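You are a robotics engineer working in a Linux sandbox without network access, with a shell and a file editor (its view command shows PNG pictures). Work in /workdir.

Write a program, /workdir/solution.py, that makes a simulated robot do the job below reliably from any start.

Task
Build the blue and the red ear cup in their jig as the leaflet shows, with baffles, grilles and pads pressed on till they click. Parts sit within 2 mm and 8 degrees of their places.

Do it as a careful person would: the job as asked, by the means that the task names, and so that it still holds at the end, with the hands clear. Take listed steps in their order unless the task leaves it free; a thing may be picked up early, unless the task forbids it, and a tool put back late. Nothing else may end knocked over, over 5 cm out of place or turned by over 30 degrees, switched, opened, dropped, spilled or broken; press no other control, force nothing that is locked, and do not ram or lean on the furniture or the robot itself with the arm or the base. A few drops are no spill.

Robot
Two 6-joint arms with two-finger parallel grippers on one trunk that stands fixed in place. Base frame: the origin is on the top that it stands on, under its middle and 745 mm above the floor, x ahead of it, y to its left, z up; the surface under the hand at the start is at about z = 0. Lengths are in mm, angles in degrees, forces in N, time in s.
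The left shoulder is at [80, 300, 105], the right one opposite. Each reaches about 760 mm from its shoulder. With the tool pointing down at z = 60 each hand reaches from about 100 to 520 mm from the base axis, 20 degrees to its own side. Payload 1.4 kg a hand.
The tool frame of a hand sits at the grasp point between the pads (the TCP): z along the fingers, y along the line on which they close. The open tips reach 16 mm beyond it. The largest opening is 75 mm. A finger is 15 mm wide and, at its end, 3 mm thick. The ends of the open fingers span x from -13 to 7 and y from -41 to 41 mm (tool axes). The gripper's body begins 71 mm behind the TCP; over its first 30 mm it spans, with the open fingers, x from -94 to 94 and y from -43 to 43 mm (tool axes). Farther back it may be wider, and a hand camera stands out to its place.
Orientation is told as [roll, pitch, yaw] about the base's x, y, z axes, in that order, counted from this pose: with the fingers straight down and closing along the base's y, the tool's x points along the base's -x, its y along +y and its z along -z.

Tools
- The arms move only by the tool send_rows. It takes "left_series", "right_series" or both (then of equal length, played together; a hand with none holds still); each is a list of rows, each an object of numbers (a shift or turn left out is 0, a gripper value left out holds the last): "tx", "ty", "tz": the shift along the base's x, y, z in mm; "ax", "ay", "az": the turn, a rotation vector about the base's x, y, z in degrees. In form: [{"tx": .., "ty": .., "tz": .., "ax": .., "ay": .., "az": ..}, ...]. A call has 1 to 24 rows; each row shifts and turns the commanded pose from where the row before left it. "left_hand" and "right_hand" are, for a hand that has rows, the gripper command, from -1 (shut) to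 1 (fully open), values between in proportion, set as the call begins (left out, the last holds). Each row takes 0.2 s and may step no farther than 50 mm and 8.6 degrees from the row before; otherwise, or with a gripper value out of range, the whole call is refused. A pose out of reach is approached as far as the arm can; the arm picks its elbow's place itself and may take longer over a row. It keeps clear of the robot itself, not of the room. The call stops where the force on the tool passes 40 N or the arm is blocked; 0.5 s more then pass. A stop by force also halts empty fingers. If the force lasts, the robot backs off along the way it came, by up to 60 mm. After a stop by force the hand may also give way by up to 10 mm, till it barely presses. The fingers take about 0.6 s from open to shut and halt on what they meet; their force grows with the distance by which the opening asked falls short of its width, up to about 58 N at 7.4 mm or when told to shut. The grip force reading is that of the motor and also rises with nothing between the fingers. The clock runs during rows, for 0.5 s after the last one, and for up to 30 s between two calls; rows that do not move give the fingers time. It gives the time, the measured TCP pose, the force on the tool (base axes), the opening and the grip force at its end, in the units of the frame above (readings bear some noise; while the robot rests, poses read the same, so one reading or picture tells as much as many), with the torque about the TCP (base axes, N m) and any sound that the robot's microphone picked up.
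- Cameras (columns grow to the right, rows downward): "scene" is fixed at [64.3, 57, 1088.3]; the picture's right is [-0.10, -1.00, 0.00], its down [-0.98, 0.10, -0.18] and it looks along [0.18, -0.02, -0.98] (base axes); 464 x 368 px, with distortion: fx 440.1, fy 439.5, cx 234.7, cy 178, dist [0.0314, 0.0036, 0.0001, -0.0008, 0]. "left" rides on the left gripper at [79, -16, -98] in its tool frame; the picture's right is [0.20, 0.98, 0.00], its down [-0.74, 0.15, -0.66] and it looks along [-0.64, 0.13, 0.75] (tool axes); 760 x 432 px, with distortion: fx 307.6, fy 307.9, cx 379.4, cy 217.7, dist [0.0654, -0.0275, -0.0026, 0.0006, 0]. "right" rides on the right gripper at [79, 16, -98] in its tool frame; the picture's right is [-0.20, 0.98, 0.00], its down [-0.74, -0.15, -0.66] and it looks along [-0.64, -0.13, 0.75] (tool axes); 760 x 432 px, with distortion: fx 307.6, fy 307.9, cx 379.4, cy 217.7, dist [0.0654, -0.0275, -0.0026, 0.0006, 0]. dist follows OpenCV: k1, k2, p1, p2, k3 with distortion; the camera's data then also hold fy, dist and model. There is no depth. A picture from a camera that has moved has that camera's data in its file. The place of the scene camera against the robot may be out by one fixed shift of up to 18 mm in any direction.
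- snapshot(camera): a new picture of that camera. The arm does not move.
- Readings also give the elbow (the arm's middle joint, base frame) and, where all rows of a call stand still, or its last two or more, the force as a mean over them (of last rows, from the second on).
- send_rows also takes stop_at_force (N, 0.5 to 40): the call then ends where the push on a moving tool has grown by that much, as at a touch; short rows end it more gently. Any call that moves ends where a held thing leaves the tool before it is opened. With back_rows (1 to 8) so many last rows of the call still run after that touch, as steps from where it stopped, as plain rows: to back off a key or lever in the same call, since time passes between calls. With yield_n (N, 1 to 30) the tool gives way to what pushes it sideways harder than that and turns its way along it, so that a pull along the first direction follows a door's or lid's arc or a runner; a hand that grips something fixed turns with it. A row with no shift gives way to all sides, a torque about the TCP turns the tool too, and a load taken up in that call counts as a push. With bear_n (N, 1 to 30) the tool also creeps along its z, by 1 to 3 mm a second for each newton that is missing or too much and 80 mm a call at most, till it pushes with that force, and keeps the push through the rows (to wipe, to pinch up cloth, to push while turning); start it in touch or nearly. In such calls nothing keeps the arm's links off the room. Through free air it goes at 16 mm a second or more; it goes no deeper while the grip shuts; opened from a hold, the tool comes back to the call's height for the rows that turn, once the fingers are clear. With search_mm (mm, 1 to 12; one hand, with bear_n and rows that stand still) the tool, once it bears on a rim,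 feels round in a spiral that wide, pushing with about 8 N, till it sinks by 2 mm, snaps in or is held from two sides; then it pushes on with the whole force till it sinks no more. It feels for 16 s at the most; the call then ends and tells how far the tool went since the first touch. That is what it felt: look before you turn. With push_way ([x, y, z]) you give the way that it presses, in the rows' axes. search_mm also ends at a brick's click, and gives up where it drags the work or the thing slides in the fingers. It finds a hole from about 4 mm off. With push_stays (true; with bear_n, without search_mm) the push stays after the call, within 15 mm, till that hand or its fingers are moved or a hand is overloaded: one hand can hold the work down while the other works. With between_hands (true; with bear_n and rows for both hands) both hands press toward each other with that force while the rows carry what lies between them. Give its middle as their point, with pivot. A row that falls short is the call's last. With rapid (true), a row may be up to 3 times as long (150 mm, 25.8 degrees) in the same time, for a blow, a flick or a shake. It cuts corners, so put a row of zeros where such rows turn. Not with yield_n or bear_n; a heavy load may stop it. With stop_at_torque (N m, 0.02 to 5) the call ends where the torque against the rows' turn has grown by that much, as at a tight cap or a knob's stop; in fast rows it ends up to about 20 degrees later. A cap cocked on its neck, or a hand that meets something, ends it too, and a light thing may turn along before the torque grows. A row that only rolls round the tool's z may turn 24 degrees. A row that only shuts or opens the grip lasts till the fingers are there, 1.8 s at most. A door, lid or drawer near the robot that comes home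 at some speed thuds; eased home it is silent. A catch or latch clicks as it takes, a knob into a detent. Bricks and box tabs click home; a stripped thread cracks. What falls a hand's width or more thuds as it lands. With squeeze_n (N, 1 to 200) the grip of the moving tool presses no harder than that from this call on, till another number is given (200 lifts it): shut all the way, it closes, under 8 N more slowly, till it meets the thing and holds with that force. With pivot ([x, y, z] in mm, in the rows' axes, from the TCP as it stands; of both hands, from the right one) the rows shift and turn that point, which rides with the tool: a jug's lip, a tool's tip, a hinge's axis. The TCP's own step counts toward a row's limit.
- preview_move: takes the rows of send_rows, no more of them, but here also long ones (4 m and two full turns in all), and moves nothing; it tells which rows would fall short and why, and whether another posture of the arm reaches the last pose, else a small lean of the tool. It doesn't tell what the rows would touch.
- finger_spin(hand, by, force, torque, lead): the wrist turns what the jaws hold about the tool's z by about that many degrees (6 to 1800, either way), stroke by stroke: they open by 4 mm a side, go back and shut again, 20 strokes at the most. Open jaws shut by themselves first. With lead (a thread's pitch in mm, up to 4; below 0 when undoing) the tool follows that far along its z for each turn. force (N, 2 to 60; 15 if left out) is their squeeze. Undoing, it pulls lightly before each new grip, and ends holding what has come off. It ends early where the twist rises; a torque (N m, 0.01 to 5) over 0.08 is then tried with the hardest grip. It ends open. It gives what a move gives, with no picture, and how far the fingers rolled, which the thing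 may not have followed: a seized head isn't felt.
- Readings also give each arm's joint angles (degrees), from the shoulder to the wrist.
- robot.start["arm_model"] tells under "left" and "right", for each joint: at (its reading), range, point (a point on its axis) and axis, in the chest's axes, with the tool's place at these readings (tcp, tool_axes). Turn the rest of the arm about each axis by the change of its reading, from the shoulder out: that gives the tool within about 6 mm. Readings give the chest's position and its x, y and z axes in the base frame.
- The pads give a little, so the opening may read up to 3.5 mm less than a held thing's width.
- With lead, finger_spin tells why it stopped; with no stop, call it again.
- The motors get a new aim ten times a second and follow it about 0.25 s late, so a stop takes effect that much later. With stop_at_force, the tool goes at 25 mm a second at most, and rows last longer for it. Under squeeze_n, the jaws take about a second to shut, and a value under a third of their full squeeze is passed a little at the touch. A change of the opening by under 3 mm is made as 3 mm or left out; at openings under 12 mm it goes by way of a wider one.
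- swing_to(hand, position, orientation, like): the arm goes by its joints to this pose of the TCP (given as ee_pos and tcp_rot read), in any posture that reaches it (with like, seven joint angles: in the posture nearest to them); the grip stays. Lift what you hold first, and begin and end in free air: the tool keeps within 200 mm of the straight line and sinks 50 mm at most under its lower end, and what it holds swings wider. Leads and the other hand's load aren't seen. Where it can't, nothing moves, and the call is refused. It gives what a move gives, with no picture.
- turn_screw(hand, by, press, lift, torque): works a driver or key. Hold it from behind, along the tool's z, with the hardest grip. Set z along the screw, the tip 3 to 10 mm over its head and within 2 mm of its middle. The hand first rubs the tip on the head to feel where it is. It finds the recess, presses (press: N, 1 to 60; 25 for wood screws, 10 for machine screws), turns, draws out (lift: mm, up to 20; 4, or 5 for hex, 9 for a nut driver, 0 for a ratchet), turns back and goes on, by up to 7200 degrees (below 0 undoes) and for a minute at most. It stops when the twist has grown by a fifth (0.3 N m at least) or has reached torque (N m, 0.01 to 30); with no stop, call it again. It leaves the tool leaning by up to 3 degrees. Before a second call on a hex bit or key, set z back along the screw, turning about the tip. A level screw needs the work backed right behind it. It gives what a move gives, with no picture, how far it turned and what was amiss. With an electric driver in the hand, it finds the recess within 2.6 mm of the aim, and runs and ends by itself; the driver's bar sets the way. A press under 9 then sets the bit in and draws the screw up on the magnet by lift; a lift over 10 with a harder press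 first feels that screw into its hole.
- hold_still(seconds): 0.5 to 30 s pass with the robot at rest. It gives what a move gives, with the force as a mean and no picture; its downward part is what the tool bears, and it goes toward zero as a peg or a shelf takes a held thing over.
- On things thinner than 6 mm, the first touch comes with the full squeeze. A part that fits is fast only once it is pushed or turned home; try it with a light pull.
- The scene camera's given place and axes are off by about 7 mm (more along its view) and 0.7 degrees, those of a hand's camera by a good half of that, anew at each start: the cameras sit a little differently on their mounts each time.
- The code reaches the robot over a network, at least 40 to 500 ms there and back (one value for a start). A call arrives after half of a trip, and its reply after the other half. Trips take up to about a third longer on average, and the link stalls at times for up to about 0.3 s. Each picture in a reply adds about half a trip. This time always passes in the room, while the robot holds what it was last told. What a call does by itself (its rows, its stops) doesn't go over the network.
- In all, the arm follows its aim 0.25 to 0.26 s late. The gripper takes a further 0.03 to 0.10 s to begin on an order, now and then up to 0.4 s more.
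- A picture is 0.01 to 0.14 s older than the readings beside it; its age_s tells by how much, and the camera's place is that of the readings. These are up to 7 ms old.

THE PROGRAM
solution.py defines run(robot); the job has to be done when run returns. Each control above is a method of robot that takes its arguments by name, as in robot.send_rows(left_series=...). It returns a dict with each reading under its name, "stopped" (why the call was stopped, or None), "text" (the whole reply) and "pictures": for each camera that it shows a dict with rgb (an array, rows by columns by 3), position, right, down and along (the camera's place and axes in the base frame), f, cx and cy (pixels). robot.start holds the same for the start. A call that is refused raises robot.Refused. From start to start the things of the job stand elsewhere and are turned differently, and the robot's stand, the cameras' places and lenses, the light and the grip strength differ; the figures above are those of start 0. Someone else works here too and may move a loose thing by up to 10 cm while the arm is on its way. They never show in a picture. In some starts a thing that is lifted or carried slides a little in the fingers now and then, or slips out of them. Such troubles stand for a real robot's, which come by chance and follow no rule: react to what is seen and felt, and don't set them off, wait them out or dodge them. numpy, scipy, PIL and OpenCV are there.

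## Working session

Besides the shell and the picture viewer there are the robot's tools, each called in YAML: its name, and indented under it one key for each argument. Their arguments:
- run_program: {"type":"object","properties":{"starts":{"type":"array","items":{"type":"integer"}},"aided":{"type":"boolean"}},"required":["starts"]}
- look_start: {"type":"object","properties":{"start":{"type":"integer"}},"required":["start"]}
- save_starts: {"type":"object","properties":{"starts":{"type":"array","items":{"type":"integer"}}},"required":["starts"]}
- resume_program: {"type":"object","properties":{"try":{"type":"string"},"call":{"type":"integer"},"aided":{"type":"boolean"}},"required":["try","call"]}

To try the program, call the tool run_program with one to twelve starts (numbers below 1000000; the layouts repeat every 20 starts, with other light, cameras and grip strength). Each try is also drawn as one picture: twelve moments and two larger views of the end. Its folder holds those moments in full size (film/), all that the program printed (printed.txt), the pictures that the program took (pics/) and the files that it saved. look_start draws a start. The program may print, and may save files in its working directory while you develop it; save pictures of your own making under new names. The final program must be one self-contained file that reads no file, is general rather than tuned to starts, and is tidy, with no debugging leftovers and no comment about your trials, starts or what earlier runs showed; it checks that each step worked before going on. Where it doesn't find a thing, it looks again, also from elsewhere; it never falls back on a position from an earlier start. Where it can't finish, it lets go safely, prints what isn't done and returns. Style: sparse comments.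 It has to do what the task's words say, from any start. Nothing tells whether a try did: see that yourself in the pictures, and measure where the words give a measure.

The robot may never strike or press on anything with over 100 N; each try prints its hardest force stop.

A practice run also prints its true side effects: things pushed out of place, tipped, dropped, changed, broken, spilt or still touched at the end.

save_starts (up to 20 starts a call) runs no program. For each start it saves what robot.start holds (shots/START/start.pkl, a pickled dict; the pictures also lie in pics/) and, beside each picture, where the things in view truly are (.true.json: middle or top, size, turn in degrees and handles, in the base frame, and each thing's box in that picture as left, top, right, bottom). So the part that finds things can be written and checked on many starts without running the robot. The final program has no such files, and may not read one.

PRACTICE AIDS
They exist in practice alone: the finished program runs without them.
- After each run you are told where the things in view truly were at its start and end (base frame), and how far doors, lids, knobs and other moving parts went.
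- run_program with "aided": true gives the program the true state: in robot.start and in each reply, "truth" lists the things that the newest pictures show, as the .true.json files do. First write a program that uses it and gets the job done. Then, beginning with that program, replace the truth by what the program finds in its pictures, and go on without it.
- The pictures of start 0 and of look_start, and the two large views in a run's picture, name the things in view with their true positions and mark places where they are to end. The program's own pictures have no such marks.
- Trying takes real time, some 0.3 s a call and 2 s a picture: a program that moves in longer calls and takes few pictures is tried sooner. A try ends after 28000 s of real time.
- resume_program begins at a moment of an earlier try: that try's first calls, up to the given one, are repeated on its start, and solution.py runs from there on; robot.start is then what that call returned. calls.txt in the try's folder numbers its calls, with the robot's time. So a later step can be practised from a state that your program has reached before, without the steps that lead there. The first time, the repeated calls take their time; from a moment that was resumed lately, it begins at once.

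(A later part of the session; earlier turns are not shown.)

```bash
cd /workdir; cat src/a_base.py src/b_arm.py
```

```text
"""Builds the blue and the red ear cup in their jig, in the order of the leaflet."""
import heapq
from functools import cached_property

import cv2
import numpy as np
from scipy.ndimage import distance_transform_edt, gaussian_filter1d
from scipy.optimize import lsq_linear
from scipy.spatial.transform import Rotation

X, Y, Z = np.eye(3)


class Trouble(Exception):
    """A step went wrong, but can be tried again."""


def trace(*what):  # DEV
    pass  # DEV


def unit(v):
    return v / (np.linalg.norm(v, axis=-1, keepdims=True) + 1e-12)


def turn(degrees):
    return cv2.Rodrigues(np.radians(np.asarray(degrees, float)))[0]


def turn_of(R):
    return Rotation.from_matrix(R).as_rotvec(degrees=True)


def frame(R=None, p=(0, 0, 0)):
    T = np.eye(4)
    T[:3, 3] = p
    if R is not None:
        T[:3, :3] = R
    return T


def inverse(T):
    return frame(T[:3, :3].T, -T[:3, :3].T @ T[:3, 3])


def apply(T, points):
    return np.asarray(points) @ T[:3, :3].T + T[:3, 3]


def shifted(T, v):
    return frame(T[:3, :3], T[:3, 3] + v)


def nudged(T, step):
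    """T shifted by step[:3] and turned about its own origin by step[3:]."""
    return frame(turn(step[3:]) @ T[:3, :3], T[:3, 3] + step[:3])


def step_between(A, B):
    return np.r_[B[:3, 3] - A[:3, 3], turn_of(B[:3, :3] @ A[:3, :3].T)]


def angle_between(a, b):
    return np.degrees(np.arccos(np.clip(unit(a) @ unit(b), -1, 1)))


def turn_onto(a, b):
    axis = np.cross(a, b)
    return turn(unit(axis if np.linalg.norm(axis) > 1e-9 else X) * angle_between(a, b))


def nearest_rotation(M):
    u, _, v = np.linalg.svd(np.array(M, float))
    return u @ v


def hand_axes(heading, lean=0.0):
    """Fingers down, the camera facing the heading, the tips leaning that way."""
    return turn(Z * heading) @ turn(-Y * lean) @ np.diag([-1.0, 1.0, -1.0])


def ramp(value, low, high):
    return np.clip((value - low) / (high - low), 0, 1)


def ring(radius, z=0.0, count=48):
    a = np.arange(count) * 2 * np.pi / count
    return np.c_[radius * np.cos(a), radius * np.sin(a), np.full(count, float(z))]


def spread(corners, counts, inset=0.08):
    """Points and directions along a chain of straight edges."""
    corners = np.array(corners, float)
    points, ways = [], []
    for a, b, count in zip(corners, corners[1:], counts):
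        t = inset + (1 - 2 * inset) * (np.arange(count) + 0.5) / count
        points.append(a + t[:, None] * (b - a))
        ways.append(np.tile(unit(b - a), (count, 1)))
    return np.vstack(points), np.vstack(ways)


# ---------------------------------------------------------------- arms

JOINTS = [0, 1, 3, 4, 5, 6]
# Degrees by which a motor's aim has to lead its joint, for either way.
FRICTION = np.array([[-0.42, -1.25, -0.95, -0.6, -0.62, -0.6], [0.38, 0.8, 0.8, 0.65, 0.58, 0.6]])
BREAKAWAY = 1.5  # the most that the shoulder needs to start downward
SCATTER = np.array([0.12, 0.2, 0.2, 0.12, 0.12, 0.15])
TAP_YIELD = np.array([0.26, 0.56, 0.47, 0.33, 0.34, 0.33])
TAP_LIMIT = np.array([3.2, 3.2, 3.2, 4, 4, 4])
# A link lags behind its motor by the backlash, and by a share of the motor's lead.
BACKLASH = np.array([0.075, 0.01, 0.025, 0.025, 0.02, 0.01])
FLEX = np.array([0.35, 0.066, 0.03, 0.063, 0.09, 0.13])
LAG = BACKLASH + FLEX * np.ptp(FRICTION, axis=0) / 2
STIFFNESS = np.array([1.05, 1.05, 1.05, 0.13, 0.13, 0.13])  # N m for each degree of lead
FULL_GAP = 75.0
TIP = 16.0
# Spread of an arm's unknown errors: joint zeros, lag, sag, tool and foot (shift, turn).
ERROR_SPREAD = np.r_[0.6, 0.7, 0.7, 4, 2, 2.5, [0.3] * 6, [0.25] * 4,
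                     0.7, 0.7, 1.2, [0.3] * 3, [25.0] * 3, 0.25, 0.9]
SAG = np.array([0.3, 0.35, 0.95, 0.8])  # degrees that the shoulder, elbow and wrist joints give under their load


def row_of(step):
    return dict(zip(("tx", "ty", "tz", "ax", "ay", "az"), map(float, step)))


class Arm:
    """One arm: its readings, its true pose as calibrated, and moves that allow for its friction."""

    def __init__(self, robot, side):
        self.robot, self.side = robot, side
        self.sign = 1 if side == "left" else -1
        start = robot.start
        model = start["arm_model"][side]
        chest = np.array(start["chest position"]) * Z
        self.zero = np.array(model["at"])[JOINTS]
        self.limits = np.array(model["range"])[JOINTS].T
        self.pivots = np.array(model["point"])[JOINTS] + chest
        self.axes = unit(np.array(model["axis"])[JOINTS])
        self.rest = frame(nearest_rotation(np.array(model["tool_axes"]).T), model["tcp"] + chest)
        self.foot = self.pivots[0] * [1, 1, 0]
        self.given_mount = inverse(self.rest) @ camera_frame(start["pictures"][side])
        self.mount = self.given_mount.copy()
        self.errors = np.zeros(len(ERROR_SPREAD))
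        self.gains = np.ones(3, np.float32)
        self.local = np.eye(4)
        self.lead = FRICTION.copy()
        self.slack = np.zeros(6)
        self.angles = self.zero.copy()
        self.read(start)
        self.aim = self.angles.copy()
        self.commanded, self.unsure = self.chain(self.aim)[0], False
        self.held = self.in_hand = self.width = self.parked = None
        self.snaps, self.calibrated = 0, False

    def chain(self, angles):
        """The tool's pose, its change per degree of each joint, and the joints' places."""
        R, t = np.eye(3), np.zeros(3)
        axes, pivots = np.empty((6, 3)), np.empty((6, 3))
        for i in range(6):
            axes[i], pivots[i] = R @ self.axes[i], R @ self.pivots[i] + t
            R = R @ turn(self.axes[i] * (angles[i] - self.zero[i]))
            t = pivots[i] - R @ self.pivots[i]
        T = frame(R, t) @ self.rest
        return T, np.vstack([np.radians(np.cross(axes, T[:3, 3] - pivots)).T, axes.T]), pivots

    def modelled(self, angles, lag, errors):
        T, J, pivots = self.chain(angles)
        reach = [np.linalg.norm((p - self.foot)[:2]) for p in (pivots[1], pivots[2], pivots[4])]
        links = angles + errors[:6] - lag * (1 + errors[6:12])
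        wrist = np.sum(J[3:].T * np.cross(Z, apply(T, [-40, 0, -120]) - pivots), 1)[3:5] / 100
        links[1:5] += (SAG + errors[12:16]) * np.r_[(reach[1] + 2 * reach[2]) / 800 - 1, (reach[2] - reach[1]) / 300 - 1, wrist]
        T = self.chain(links)[0] @ nudged(np.eye(4), errors[16:22])
        return nudged(frame(p=self.foot), np.r_[errors[22:], 0]) @ shifted(T, -self.foot)

    def pose_at(self, angles, lag=0.0):
        return self.local @ self.modelled(angles, lag, self.errors)

    @property
    def lag(self):
        lead = self.aim - self.ease()
        return BACKLASH * self.slack + FLEX * np.r_[np.clip(lead[0], -0.5, 0.5), lead[1:]]

    @property
    def pose(self):
        return self.pose_at(self.angles, self.lag)

    @property
    def heading(self):
        return np.degrees(np.arctan2(-self.pose[0, 1], self.pose[1, 1]))

    def distance_to(self, place):
        return np.linalg.norm((place - self.foot)[:2])

    def solve(self, target, angles):
        """Joint angles for a true pose, and their distance from the joints' ends (below 0: out of reach)."""
        weight, angles = np.r_[1, 1, 1, 3, 3, 3], angles.copy()
        for _ in range(25):
            miss = step_between(self.pose_at(angles), target) * weight
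            if np.abs(miss).max() < 0.03:
                return angles, min((angles - self.limits[0]).min(), (self.limits[1] - angles).min())
            J = self.chain(angles)[1] * weight[:, None]
            change = np.linalg.solve(J.T @ J + 0.01 * np.eye(6), J.T @ miss)
            angles += change * min(1, 30 / np.abs(change).max())
        return angles, -99.0

    def nearest(self, target, angles):
        """Joint angles that come nearest to a pose; at the joints' ends the tool leans rather than strays."""
        weight, angles = np.r_[1, 1, 1, 0.7, 0.7, 0.7], self.within_limits(angles, 1.3)
        for _ in range(12):
            miss = step_between(self.pose_at(angles), target) * weight
            J = np.vstack([self.chain(angles)[1] * weight[:, None], 0.1 * np.eye(6)])
            change = lsq_linear(J, np.r_[miss, np.zeros(6)], self.limits + [[1.2], [-1.2]] - angles, "bvls").x
            angles = angles + change * min(1, 15 / (np.abs(change).max() + 1e-9))
            if np.abs(change).max() < 0.01:
                break
        return angles

    def follow(self, angles):
        self.slack = np.clip(self.slack + (angles - self.angles) / BACKLASH, -1, 1)
        self.angles = angles

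    def refine(self, angles, seen, weight):
        """Joint angles that agree with both the given ones and a pose of the tool."""
        T, J, _ = self.chain(angles)
        J = J * weight[:, None]
        return angles + np.linalg.solve(J.T @ J + np.eye(6), J.T @ (step_between(T, seen) * weight))

    def read(self, reply, path=()):
        side, self.reply = self.side, reply
        R = Rotation.from_euler("xyz", reply[side + "_tcp_rot"], degrees=True).as_matrix() @ hand_axes(0)
        angles = self.refine(np.array(reply[side + "_joint angles"])[JOINTS],
                             frame(R, reply[side + "_ee_pos"]), np.r_[1, 1, 1, 0.7, 0.7, 0.7])
        for via in path:
            self.follow(np.where(np.abs(via - angles) > 0.7, via, self.angles))
        self.follow(angles)
        self.gap = reply[side + "_finger_gap"]
        self.force = np.array(reply[side + "_contact_force"])
        self.moment = np.array(reply[side + "_moment"])

    def rows_to(self, aims):
        """Rows that lead the commanded pose through these aims; the robot counts shifts in tenths of a millimetre."""
        rows = []
        for aim in aims:
            following = self.chain(aim)[0]
            step = step_between(self.commanded, following)
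            for left in range(int(max(np.linalg.norm(step[:3]) / 49, np.linalg.norm(step[3:]) / 8.5)) + 1, 0, -1):
                step = step_between(self.commanded, following) / left
                step = np.r_[step[:3].round(1), step[3:].round(2)]
                self.commanded = nudged(self.commanded, step)
                rows.append(row_of(step))
        return rows

    def listen(self, reply):
        self.snaps += any(line.startswith("heard") and ("snap" in line or "click" in line) for line in reply["text"].splitlines())
        return reply

    def within_limits(self, angles, margin=0.3):
        return np.clip(angles, self.limits[0] + margin, self.limits[1] - margin)

    def send(self, aims, path=(), gap=None, **options):
        """Commands these motor aims, one row each; tells why they were not reached, if so."""
        if gap is not None:
            options[self.side + "_hand"] = float(np.clip(2 * gap / FULL_GAP - 1, -1, 1))
        before = self.angles  # DEV
        aims = self.within_limits(np.array(aims))
        rows, upset = self.rows_to(aims), None
        while rows and not upset:
            reply = self.robot.send_rows(**{self.side + "_series": rows[:24]}, **options)
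            rows, upset = rows[24:], reply["stopped"] or ("out of reach" if "out of reach" in reply["text"] else None)
            self.listen(reply)
        self.read(reply, () if upset else path)
        self.aim = aims[-1]
        trace("send", self, aims, before, reply, options)  # DEV
        if upset:
            self.aim, self.commanded, self.unsure = self.angles.copy(), self.chain(self.angles)[0], True
            if not reply["stopped"]:
                self.regain()
        return upset

    def regain(self):
        """Makes the commanded pose known again; the robot changes it where the arm falls short."""
        side, reply, here = self.side, self.reply, self.chain(self.angles)[0]
        outward = unit((here[:3, 3] - self.foot) * [1, 1, 0])
        for shift in (0 * Z, 4 * Z, 8 * Z + 4 * outward, 8 * Z - 4 * outward, 30 * Z):
            try:
                swung = self.robot.swing_to(hand=side, position=list(map(float, reply[side + "_ee_pos"] + shift)),
                                            orientation=reply[side + "_tcp_rot"], like=reply[side + "_joint angles"])
            except self.robot.Refused:
                continue
            self.aim, self.commanded, self.unsure = self.angles, shifted(here, shift), False
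            for _ in range(3):
                self.aim = self.refine(self.aim, self.commanded, np.full(6, 10.0))
            self.read(swung)
            trace("regained", side, shift, (self.aim - self.angles).round(2))  # DEV
            return

    def aims_for(self, path, care=0.0):
        """Motor aims that lead each joint by its friction, so that it comes to rest on the path."""
        aims, last = [], self.angles
        way = np.zeros(6)
        for angles in path:
            way = np.where(np.abs(angles - last) > 0.02, np.sign(angles - last), way)
            lead = np.where(way > 0, self.lead[1], np.where(way < 0, self.lead[0], self.lead.mean(0)))
            aims.append(self.within_limits(angles + lead + way * (LAG - care * SCATTER)))
            last = angles
        return aims, way

    def learn(self, before, way):
        lead = self.aim - self.angles
        for j in np.flatnonzero(way):
            k = int(way[j] > 0)
            if (self.angles[j] - before[j]) * way[j] > 0.15 or (lead[j] - self.lead[k, j]) * way[j] > 0:
                self.lead[k, j] += 0.5 * (np.clip(lead[j], FRICTION[k, j] - 0.55, FRICTION[k, j] + 0.55) - self.lead[k, j])

    def run(self, path, gap=None, rest=0, care=0.0):
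        """Follows a path of joint angles."""
        for i in range(0, len(path), 14):
            part = path[i:i + 14]
            aims, way = self.aims_for(part, care)
            aims += aims[-1:] * (rest if i + 14 >= len(path) else 0)
            before = self.angles if len(part) < 3 else part[-3]
            upset = self.send(aims, part, gap)
            if not upset:
                self.learn(before, way)
            elif upset != "out of reach" or np.abs(self.angles - part[-1]).max() > 4:
                raise Trouble("the %s arm was stopped (%s)" % (self.side, upset))

    def sweep(self, start, end):
        """Joint angles along an even turn of all joints."""
        fine = [self.chain(start + (end - start) * t)[0] for t in np.linspace(0, 1, 7)]
        steps = np.array([step_between(a, b) for a, b in zip(fine, fine[1:])])
        count = int(6 * max(np.linalg.norm(steps[:, :3], axis=1).max() / 38,
                            np.linalg.norm(steps[:, 3:], axis=1).max() / 7.3)) + 1
        return [start + (end - start) * (i + 1) / count for i in range(count)]

    def allowed(self, aims):
        """Whether the robot would follow these aims without meeting itself, its fingers as open as they are."""
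        poses = [self.chain(a)[0] for a in [self.aim] + aims[::-(len(aims) // 23 + 1)][::-1]]
        rows = [row_of(step_between(a, b)) for a, b in zip(poses, poses[1:])]
        return "every row is in reach" in self.robot.preview_move(**{self.side + "_series": rows})["text"]

    def move(self, target, pace=30.0, **options):
        """Takes the tool along a straight line."""
        begin, path = self.pose_at(self.angles), [self.angles]
        step = step_between(begin, target)
        count = int(max(np.linalg.norm(step[:3]) / pace, np.linalg.norm(step[3:]) / 6)) + 1
        for i in range(count):
            path.append(self.nearest(nudged(begin, step * (i + 1) / count), path[-1]))
        self.run(path[1:], **options)

    def ease(self):
        """The motor aims at which no joint is inclined to creep."""
        return self.angles + FRICTION.mean(0)

    def tap(self, change, boost=0.0):
        """Turns joints by small angles with a short pulse, which is surer than a step against friction."""
        way = np.sign(change)
        wanted = np.abs(change) + (1 - self.slack * way) * BACKLASH
        pulse = way * np.minimum(np.ptp(FRICTION, axis=0) / 2 + 0.15 + wanted / TAP_YIELD + boost, TAP_LIMIT)
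        return self.send([self.ease() + pulse, self.ease() + 0.5 * change])

    def settle(self, target, point=TIP * Z, across=0.5, along=0.7, tilt=1.5, tries=9):
        """Edges on till a point of the tool is where the target puts it; the wrist does the finest part."""
        tolerance = np.r_[across, across, along, tilt, tilt, 2 * tilt]
        offset, boost = frame(p=point), np.zeros(6)
        for attempt in range(tries + 1):
            now = self.pose @ offset
            miss = step_between(now, target @ offset) / tolerance
            worst = max(np.hypot(*miss[:2]), abs(miss[2]), np.hypot(*miss[3:5]), abs(miss[5]))
            if worst < 1 + 0.06 * attempt or attempt == tries:
                break
            J = self.chain(self.angles)[1]
            J[:3] += np.radians(np.cross(J[3:].T, now[:3, :3] @ point)).T
            J /= tolerance[:, None]
            options = []
            for bits in range(1, 64):
                used = [j for j in range(6) if bits >> j & 1]
                change = np.zeros(6)
                change[used] = np.linalg.lstsq(J[:, used], miss, rcond=None)[0]
                scatter = (0.04 + 0.2 * np.abs(change[used]))
                options.append((np.sum((J @ change - miss) ** 2) + np.sum((J[:, used] * scatter) ** 2), bits, change))
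            change, before = 0.85 * min(options)[2], self.angles
            boost = np.where(boost * change > 0, boost, 0)
            if self.tap(change, np.abs(boost)):
                break
            stuck = (self.angles - before) * np.sign(change) < 0.3 * np.abs(change)
            boost = np.where(stuck, boost + 0.3 * np.sign(change), 0)
        if attempt == tries:
            self.regain()
        trace("settle", self.side, attempt, (miss * tolerance).round(2))  # DEV
        return worst

    def dip(self):
        """Lowers the hand by the shoulder alone, or leans lightly on what is in the way; tells how far it sank."""
        aims, before = np.tile(self.ease(), (5, 1)), self.pose[2, 3]
        lever = -np.degrees(self.chain(self.angles)[1][2, 1]) / 1000
        lead = BREAKAWAY + 2.5 * lever / STIFFNESS[1]
        aims[:, 1] = self.angles[1] + np.r_[np.linspace(FRICTION[1, 1], lead, 4), lead]
        self.send(aims)
        return before - self.pose[2, 3]

    def sink(self, depth):
        """Lowers the hand till it rests on something, which should be within about this depth; False if it never does."""
        for _ in range(6):
            sunk = self.dip()
            trace("dipped", round(sunk, 2), self.force)  # DEV
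            depth -= sunk
            if sunk < 0.5 or depth < -6:
                break
        return sunk < 0.5

    def bear(self, force, point=TIP * Z, rows=4):
        """Pushes straight down at a point of the tool, with about this force beyond the joints' friction."""
        T, J, _ = self.chain(self.angles)
        torque = -force * np.degrees(J[2] + np.radians(np.cross(J[3:].T, T[:3, :3] @ point))[:, 2]) / 1000
        lead = torque / STIFFNESS
        aim = self.ease() + lead + np.clip(lead, -1, 1) * np.ptp(FRICTION, axis=0) / 2
        return self.send([self.aim + (aim - self.aim) * min(i / rows, 1) for i in range(1, rows + 3)])

    def drift(self, point):
        """How a point moves for each millimetre of a dip."""
        T, J, _ = self.chain(self.angles)
        way = J[:3, 1] + np.radians(np.cross(J[3:, 1], point - self.pose[:3, 3]))
        return way / -way[2]

    def fingers(self, gap, rest=3, **options):
        """Opens or shuts the hand, the joints at ease where they stand."""
        self.send([self.ease()] * rest, gap=gap, **options)

    def widen(self, gap):
        if not self.held and self.gap < gap - 3:
            self.fingers(gap, rest=4)

    def look(self):
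        data = self.listen(self.robot.snapshot(camera=self.side))["pictures"][self.side]
        self.follow(self.refine(self.angles, camera_frame(data) @ inverse(self.given_mount), np.r_[0.5, 0.5, 0.5, 1, 1, 1]))
        picture = Picture(data, self)
        trace("picture", picture, data)  # DEV
        return picture
```

```bash
cd /workdir; cat src/i_handle.py
```

```text
# ---------------------------------------------------------------- taking and putting

# To feel the rim that guides a part: how far aside the part is set on it, and where on that side its edge touches.
FEELERS = {"lens": (4.0, 4.8), "board": (5.5, 1.5), "baffle": (4.5, 23.8), "driver": (4.0, 10.0), "grille": (3.5, -21.5), "pad": (4.0, -22.5)}
# Where to try, in steps along and across the view, till a part drops in.
TRIES = [(0, 0), (0, 0), (-1, 0), (1, 0), (0, 0), (0, 1), (0, -1), (-2, 0), (2, 0), (0, 0), (-1, 1), (1, -1), (1, 1), (-1, -1)]
HOVER = 2.2
# Ways in which a part may have moved in the fingers: degrees about the grip, and millimetres toward the tips.
SLIPS = [(0, 0), (0, 4), (-12, 0), (12, 0), (-25, 0), (25, 0), (0, 8)]
# The opening of the fingers for pressing on a part.
PRESS_GAPS = {"shell": 50.5, "lens": 9, "board": 3, "baffle": 36, "driver": 26, "grille": 26, "pad": 41}
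CLICKING = ("baffle", "grille", "pad")


def lose(bench, part):
    """Forgets a part that is not where it was believed to be; gives the trouble to raise."""
    if part in bench.parts:
        bench.parts.remove(part)
        bench.lost.append(part)
    return Trouble("a %s is not where it was" % part.kind)


def beside(bench, part):
    return [p for p in bench.parts if p is not part and np.linalg.norm((p.middle - part.middle)[:2]) < 85]


def sight(bench, picture, part, reaches, leeway, least=0.35):
    """Fits a part afresh to one picture; False if it is not seen there."""
    before = part.pose
    part.fit([picture], reaches, leeway, beside(bench, part), slack=0.01)
    trace("sight", part, picture, step_between(before, part.pose))  # DEV
    if part.agreement < least:
        part.pose = before
    return part.agreement >= least


def best_sight(bench, picture, part, guesses):
    """Fits a part from several (favour, pose, reaches, leeway); keeps the best fit and tells how good it is."""
    fits = []
    for favour, part.pose, reaches, leeway in guesses:
        sight(bench, picture, part, reaches, leeway, 0)
        fits.append((part.agreement + favour, part.agreement, part.pose))
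    score, part.agreement, part.pose = max(fits, key=lambda fit: fit[0])
    return score


def gripping(arm):
    return arm.held is not None and abs(arm.gap - arm.width + 1.5) < 4.5


def sight_held(bench, arm, picture, afresh=True):
    """Measures how the part sits in the fingers, afresh or only if it has slid; True if it has."""
    part = arm.held
    believed = part.pose = picture.tool @ arm.in_hand
    if not gripping(arm):
        raise Trouble("a %s has slipped" % part.kind)
    middle = part.middle
    sight(bench, picture, part, (2, 1, 0.7), [1, 1, 0.8, 0.7, 0.7, 2], 0.25)
    fits = [(max(part.agreement, 0.3) + 0.13, part.pose)]
    for swing, slide in SLIPS if part.agreement < 0.5 else SLIPS[:1]:
        part.pose = picture.tool @ frame(turn(Y * swing), (TIP + slide) * Z) @ shifted(arm.in_hand, -TIP * Z)
        sight(bench, picture, part, (5, 3, 2, 1, 0.7), [3, 3, 3, 6, 6, 6], 0)
        fits.append((part.agreement - abs(swing) / 400 - slide / 80, part.pose))
    part.pose = max(fits, key=lambda f: f[0])[1]
    slid = (np.linalg.norm(np.cross(part.middle - middle, unit(middle - picture.pose[:3, 3]))) > 0.6
            or np.linalg.norm(step_between(believed, part.pose)[3:]) > 2.5)
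    trace("slid" if slid else "held", step_between(arm.in_hand, inverse(picture.tool) @ part.pose).round(1), np.round([f[0] for f in fits], 2))  # DEV
    if afresh or slid:
        arm.in_hand = inverse(picture.tool) @ part.pose
    part.pose = picture.tool @ arm.in_hand
    return slid


def in_cup(bench, colour, kind):
    return next((p for p in bench.parts if p.cup == colour and p.kind == kind), None)


def seat_of(bench, colour, kind):
    return bench.jig @ frame(p=(0, NEST_Y[colour], SEATS[kind]))


def look_at_cup(bench, arm, colour, afresh=True):
    """A picture, with the arm's pose made to agree with the jig and the cup in it."""
    picture, shell = arm.look(), in_cup(bench, colour, "shell")

    def agree(change):
        arm.local = change @ arm.local
        picture.update()
        if arm.held:
            arm.held.pose = picture.tool @ arm.in_hand

    agree(np.eye(4))
    if afresh or not shell:
        near = [p for p in bench.parts if np.linalg.norm(p.middle - bench.jig[:3, 3]) < 150]
        seen, _, count, share = fit_jig(picture, bench.jig, (13, 9, 6, 4, 2, 2), [4, 4, 3, 0.7, 0.7, 0.7],
                                        lambda points: np.any([p.hides(picture, points) for p in near], 0))
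        trace("anchor", count, round(share, 2), step_between(bench.jig, seen).round(2))  # DEV
        if count >= 40 and share > 0.4:
            agree(bench.jig @ inverse(seen))
    if shell:
        seat = shell.pose
        if sight(bench, picture, shell, (2, 1, 0.7), ([0.8, 0.8, 0.6] if afresh else [0.3, 0.3, 0.15]) + [0.05] * 3, 0.3):
            agree(frame(p=(seat - shell.pose)[:3, 3]))
        shell.pose = seat
    return picture


def come_down(arm, target, across, along):
    """Lowers the hand to a pose without going beyond it; False if it does not get there."""
    for _ in range(2):
        arm.move(shifted(target, 3 * Z), pace=8, rest=1, care=1)
        worst = arm.settle(target, across=across, along=along)
        if worst < 2.7:
            break
    return worst < 5


def as_gripped(part, in_hand):
    """How a part comes to lie between the pads as they shut on it."""
    middle = frame(p=Z * (GRIPS[part.kind][1] + 2))
    held = in_hand @ middle
    R = held[:3, :3]
    if part.kind == "board":
        wall = R[:, np.argmax(np.abs(R[1, :2]))]
        R = turn_onto(wall, Y * np.sign(wall[1])) @ R
    else:
        R = turn_onto(R[:, 2], R[:, 2] * [1, 0, 1]) @ R
    return frame(R, held[:3, 3] * [1, 0, 1]) @ inverse(middle)


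def take(bench, part, move):
    arm, hold = move.arm, move.hold
    bench.park(bench.other(arm))
    tool = part.pose @ hold.tool
    bench.failed.append((part.kind, arm, tool))
    if not any(bench.go(arm, shifted(tool, way_out(tool) * up), move.opening) for up in (40, 32, 24)):
        raise Trouble("there is no clear way to a " + part.kind)
    picture = arm.look()
    if not sight(bench, picture, part, (4, 3, 2, 1), [5, 5, 1.5, 3, 3, 8], 0.35 if part.sought or part.kind == "grille" else 0.55):
        raise lose(bench, part)
    for other in beside(bench, part):
        if not other.cup:
            sight(bench, picture, other, (3, 2, 1), [4, 4, 1.5, 2, 2, 5], 0.5)
    tool = part.pose @ hold.tool
    arm.move(shifted(tool, way_out(tool) * (part.shape.height - GRIPS[part.kind][1] + 4.5)), pace=10, rest=2, care=1)
    picture, believed = arm.look(), part.pose
    ray = part.middle - picture.pose[:3, 3]
    guesses = [(-0.03 * abs(up), shifted(believed, up * ray / ray[2]), (2, 1, 0.7), [2, 2, 1, 2, 2, 3]) for up in (0, 3, -3)]
    if best_sight(bench, picture, part, guesses) < 0.35:
        part.pose = believed
    if part.agreement < 0.15:
        raise lose(bench, part)
    if not come_down(arm, part.pose @ hold.tool, *((1.2, 0.9) if part.kind in ("shell", "pad") else (0.8, 0.5))):
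        raise Trouble("the fingers do not get down to a " + part.kind)
    trace("miss", step_between(part.pose @ hold.tool @ frame(p=TIP * Z), arm.pose @ frame(p=TIP * Z)).round(1))  # DEV
    before, arm.held, arm.width = arm.pose, part, hold.width
    arm.in_hand = as_gripped(part, inverse(before) @ part.pose)
    arm.fingers(0, squeeze_n=GRIPS[part.kind][2], rest=7)
    trace("gripped", part.kind, hold.width, arm.gap)  # DEV
    if gripping(arm) and np.linalg.norm((arm.pose - before)[:2, 3]) < 3.5:
        arm.move(shifted(arm.pose, 22 * Z), pace=8, rest=2)
    if (arm.pose - before)[2, 3] < 10:
        arm.held = None
        arm.fingers(move.opening, rest=4)
        raise Trouble("the fingers caught on something by a " + part.kind)
    sight_held(bench, arm, arm.look())
    bench.failed.pop()
    part.checked = False


def let_go(arm, up):
    """Stops leaning on the held part, opens and rises; opens wider if the fingers catch."""
    arm.send([arm.ease()] * 2)
    arm.held.pose = arm.pose @ arm.in_hand
    arm.held, low = None, arm.pose[2, 3]
    for wider in (LET_GO, 2 * LET_GO):
        if arm.pose[2, 3] < low + up / 3:
            arm.fingers(arm.width + wider, rest=4)
            arm.move(shifted(arm.pose, up * Z), pace=6, rest=2)


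def carry(bench, arm, goal, heights=(28, 18)):
    """Takes the held part to over a pose; False if there is no clear way."""
    return any(bench.go(arm, shifted(goal, up * Z) @ inverse(arm.in_hand)) for up in heights)


def set_down(bench, arm, goal):
    """Sets the held part down on the mat."""
    part = arm.held
    sight_held(bench, arm, arm.look())
    tool = inverse(arm.in_hand)
    come_down(arm, shifted(goal, (3 - lowest_of(goal, part, tool, arm.width)) * Z) @ tool, 2.0, 1.0)
    arm.sink(4)
    let_go(arm, 35)
    if part.tilt < 12:
        part.pose = frame(turn_onto(part.pose[:3, 2], Z) @ part.pose[:3, :3], part.pose[:3, 3] * [1, 1, 0])
    if 12 < part.tilt < 172 or not sight(bench, arm.look(), part, (5, 3, 2, 1), [4, 4, 2, 8, 8, 8], 0.55):
        lose(bench, part)


def off_seat(bench, picture, part, colour):
    """How far the part is from its seat, across the line of sight: sideways and upward."""
    miss = part.pose[:3, 3] - seat_of(bench, colour, part.kind)[:3, 3] + (part.pose[:3, 2] - Z) * part.shape.height
    ray = unit(part.middle - picture.pose[:3, 3])
    sideways = unit(np.cross(ray, Z))
    upward = np.cross(sideways, ray)
    return np.array([miss @ sideways, miss @ upward / upward[2]])


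def rests_well(bench, picture, part, colour):
    sideways, upward = off_seat(bench, picture, part, colour)
    askew = angle_between(np.abs(part.pose[:3, 0] @ bench.jig[:3, :3]) * [1, 1, 0], Y) if part.kind == "board" else 0
    trace("rests", part.kind, (part.pose - seat_of(bench, colour, part.kind))[:3, 3].round(2), round(part.tilt, 1), round(sideways, 2), round(upward, 2), round(askew, 1))  # DEV
    return abs(sideways) < 1.6 and -2.5 < upward < MOUTHS[part.kind][2] + 0.6 and part.tilt < 3 + 45 / part.shape.radius and askew < 4


class Insertion:
    """Sets the held part, turned as R, into its place in the cup."""

    def __init__(self, bench, arm, colour, R):
        self.bench, self.arm, self.colour, self.part = bench, arm, colour, arm.held
        self.seat = frame(R, seat_of(bench, colour, self.part.kind)[:3, 3])
        self.mouth, self.engaged, _ = MOUTHS[self.part.kind]
        self.clear = max(self.mouth, SHAPES["shell"].height - SEATS[self.part.kind] if self.part.kind != "shell" else 0)
        self.ray, self.felt = None, False

    def tool(self, shift):
        return shifted(self.seat, shift) @ inverse(self.arm.in_hand)

    @property
    def height(self):
        return (self.arm.pose @ self.arm.in_hand - self.seat)[2, 3]

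    def look(self, afresh=False):
        picture = look_at_cup(self.bench, self.arm, self.colour, afresh)
        if sight_held(self.bench, self.arm, picture, afresh):
            self.felt = False
        self.ray = unit(self.part.middle - picture.pose[:3, 3])
        return picture

    def hover(self, shift, across):
        target = self.tool(shift)
        if np.linalg.norm((target - self.arm.pose)[:3, 3]) > 3.5:
            self.arm.move(target, pace=5, rest=1, care=1)
        self.arm.settle(target, self.arm.in_hand[:3, 3], across, 1.0, 1.2)

    def lift(self):
        self.arm.move(shifted(self.arm.pose, (self.mouth + HOVER - self.height) * Z), pace=3, rest=2)

    def check_hold(self):
        tool = self.tool((self.engaged + 1) * Z)
        if hand_cost(self.bench, tool, self.arm.width + LET_GO - 2, self.part) + lean_cost(tool) == np.inf:
            raise Trouble("a %s sits badly in the fingers" % self.part.kind)

    def approach(self):
        if not carry(self.bench, self.arm, self.seat, (self.clear + 22, self.clear + 14)):
            raise Trouble("there is no clear way to the %s cup" % self.colour)
        self.look(True)
        self.check_hold()
        self.hover((self.clear + 5) * Z, 1.0)
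        self.look(True)

    def feel(self):
        """Rests the part on the rim, whose height tells how far from the camera it is."""
        arm, (aside, radius) = self.arm, FEELERS[self.part.kind]
        side = min((way * unit(np.cross(self.ray, Z)) for way in (1, -1)),
                   key=lambda side: hand_cost(self.bench, self.tool(aside * side + self.mouth * Z), arm.width, self.part))
        self.hover(aside * side + (self.mouth + HOVER + 1) * Z, 0.8)
        arm.sink(HOVER + 1)
        self.look()
        edge = ring(1) @ self.part.pose[:3, :3].T
        above = self.height + np.min(radius * edge[edge @ side > 0.3, 2]) - self.mouth
        trace("felt", round(above, 2), round(self.part.tilt, 1), (self.part.pose - self.seat)[:3, 3].round(1), self.ray.round(2))  # DEV
        if abs(above) < 4.5 and (self.part.pose - self.seat)[:3, 3] @ side > 0.6 * aside:
            arm.in_hand = shifted(arm.in_hand, -above / self.ray[2] * self.ray @ arm.pose[:3, :3])
            self.felt = True
        self.lift()

    def line_up(self, offset):
        for _ in range(4):
            way = self.arm.drift(self.seat[:3, 3] + self.mouth * Z)
            self.hover(offset + self.mouth * Z - HOVER * way, 0.3)
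            self.look()
            miss = (self.part.pose - self.seat)[:3, 3] + way * (self.height - self.mouth) - self.mouth * Z - offset
            trace("aim", offset.round(1), miss.round(2), round(self.height, 2), round(self.part.tilt, 1))  # DEV
            if np.linalg.norm(miss) < 0.45 and self.part.tilt < 2.5:
                break

    def run(self):
        """Lets go of the part once it has dropped past the rim."""
        kind = self.part.kind
        self.approach()
        for count, (along, across) in enumerate(TRIES):
            if kind in FEELERS and (not self.felt or count % 5 == 4) and (count or kind not in ("grille", "pad")):
                self.feel()
            ahead = unit(self.ray * [1, 1, 0])
            self.line_up(0.6 * (along * ahead + across * np.cross(Z, ahead)))
            self.arm.sink(self.height)
            self.look()
            trace("sunk", self.part.kind, count, (self.part.pose - self.seat)[:3, 3].round(2), round(self.part.tilt, 1))  # DEV
            # A baffle would take the shell along if it were lifted again.
            if kind == "baffle" or self.height < self.engaged and np.linalg.norm((self.part.pose - self.seat)[:2, 3]) < 3:
                return let_go(self.arm, self.clear + 16)
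            self.lift()
            self.check_hold()
        raise Trouble("a %s does not go into the %s cup" % (kind, self.colour))


def hand_over(bench, arm, colour, wanted):
    """Takes the empty hand over a cup, its fingers down and turned about as wanted; False if it can't."""
    place = seat_of(bench, colour, "shell")[:3, 3] + 68 * Z
    options = [(abs((heading - wanted + 90) % 180 - 90) / 15, frame(hand_axes(heading, 4), place))
               for _, heading in headings(arm, place)]
    tool = cheapest(options, lambda tool: posture_cost(bench, arm, tool, 0), lambda tool: robot_cost(bench, arm, tool))[1]
    return tool is not None and bench.go(arm, tool)


def seated(bench, arm, part, colour, votes):
    """Whether a part rests on its seat, by the votes of what was felt and of up to three views."""
    seat, made_out = seat_of(bench, colour, part.kind)[:3, 3], part.clicked
    for view in range(3):
        if view and not hand_over(bench, arm, colour, arm.heading + 55):
            continue
        picture = look_at_cup(bench, arm, colour)
        believed, level = part.pose, frame(turn_onto(part.pose[:3, 2], Z) @ part.pose[:3, :3], seat)
        guesses = [(0, pose, (4, 2, 1, 0.7), [2, 2, 2, 6, 6, 6]) for pose in (shifted(level, 2 * Z), believed)]
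        if best_sight(bench, picture, part, [(0.1, level, (1.5, 1, 0.7), [0.6, 0.6, 1, 0.7, 0.7, 4])] + guesses) > 0.45:
            made_out = True
            votes += 1 if rests_well(bench, picture, part, colour) else -1
        else:
            part.pose = believed
        if abs(votes) > 1:
            break
    if not made_out:
        raise lose(bench, part)
    return votes > 0


def press(bench, arm, part, colour, forces):
    """Presses on a part in the cup with growing force, till it clicks."""
    seat = seat_of(bench, colour, part.kind)
    R = hand_axes(arm.heading)
    tool = frame(R, np.r_[seat[:2, 3], part.pose[2, 3] + part.shape.height] - TIP * R[:, 2])
    arm.move(shifted(tool, max((arm.pose - tool)[2, 3], 8) * Z), pace=8, gap=PRESS_GAPS[part.kind], rest=2)
    before = arm.snaps
    come_down(arm, shifted(tool, (2.5 + part.tilt / 4) * Z), 0.8, 1.3)
    arm.sink(3)
    for force in forces:
        if arm.snaps > before or arm.force[2] > 36 or arm.bear(force):
            break
        trace("press", force, step_between(tool @ frame(p=TIP * Z), arm.pose @ frame(p=TIP * Z)).round(1), arm.force)  # DEV
    part.clicked |= arm.snaps > before and part.kind in CLICKING
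    arm.bear(0, rows=3)
    arm.move(shifted(tool, 25 * Z), pace=8, rest=2)


def square_up(bench, arm, baffle, colour):
    """Sets a baffle flush with its shell by shutting the fingers lightly on both, from two sides."""
    for _ in range(2):
        if hand_over(bench, arm, colour, arm.heading + 90):
            look_at_cup(bench, arm, colour)
            R = hand_axes(arm.heading)
            tool = frame(R, seat_of(bench, colour, "baffle")[:3, 3] - 2 * Z - TIP * R[:, 2])
            if hand_cost(bench, tool, 68, baffle) < np.inf:
                arm.move(shifted(tool, 18 * Z), pace=8, gap=68, rest=2)
                if come_down(arm, tool, 0.6, 1.3):
                    arm.fingers(0, squeeze_n=8, rest=7)
                    arm.fingers(68, rest=4)
                arm.move(shifted(tool, 35 * Z), pace=8, rest=2)
                trace("squared", round(arm.heading))  # DEV


def near_seat(bench, part, colour):
    miss = (part.pose - seat_of(bench, colour, part.kind))[:3, 3]
    return np.hypot(*miss[:2]) < 3 and abs(miss[2]) < 6 and part.tilt < 15


def send_home(bench, arm, part, colour, dropped_in):
    """Sees to it that a part that lies in the cup is home, and notes it."""
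    seat, part.checked = seat_of(bench, colour, part.kind)[:3, 3], True
    home = seated(bench, arm, part, colour, int(dropped_in))

    def press_from(heading, forces):
        if heading is not None and part.kind == "baffle":
            square_up(bench, arm, part, colour)
        if heading is not None and hand_over(bench, arm, colour, heading):
            look_at_cup(bench, arm, colour)
        press(bench, arm, part, colour, forces)

    for forces in ((2, 4), (4, 8, 12)):
        if not home and near_seat(bench, part, colour):
            # One finger is to meet the high side first.
            press_from(np.degrees(np.arctan2(part.pose[1, 2], part.pose[0, 2])) + 90 if part.tilt > 2 else None, forces)
            home = seated(bench, arm, part, colour, 0)
    if home and part.kind in CLICKING:
        for heading in (None, arm.heading + 70):
            if not part.clicked:
                press_from(heading, range(5, 41, 5))
        home = part.clicked and seated(bench, arm, part, colour, 2)
    if not home:
        part.pose = shifted(part.pose, max(seat[2] + 1 - part.pose[2, 3], 0) * Z)
        raise Trouble("a %s does not sit well in the %s cup" % (part.kind, colour))
    part.cup, part.pose = colour, frame(turn_onto(part.pose[:3, 2], Z) @ part.pose[:3, :3], seat)
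    if part.kind == "baffle":
        in_cup(bench, colour, "shell").shape = CLOSED_CUP
        bench.covered += [p for p in bench.parts if p.cup == colour and p.kind != "shell"]
        bench.parts = [p for p in bench.parts if p not in bench.covered]
```

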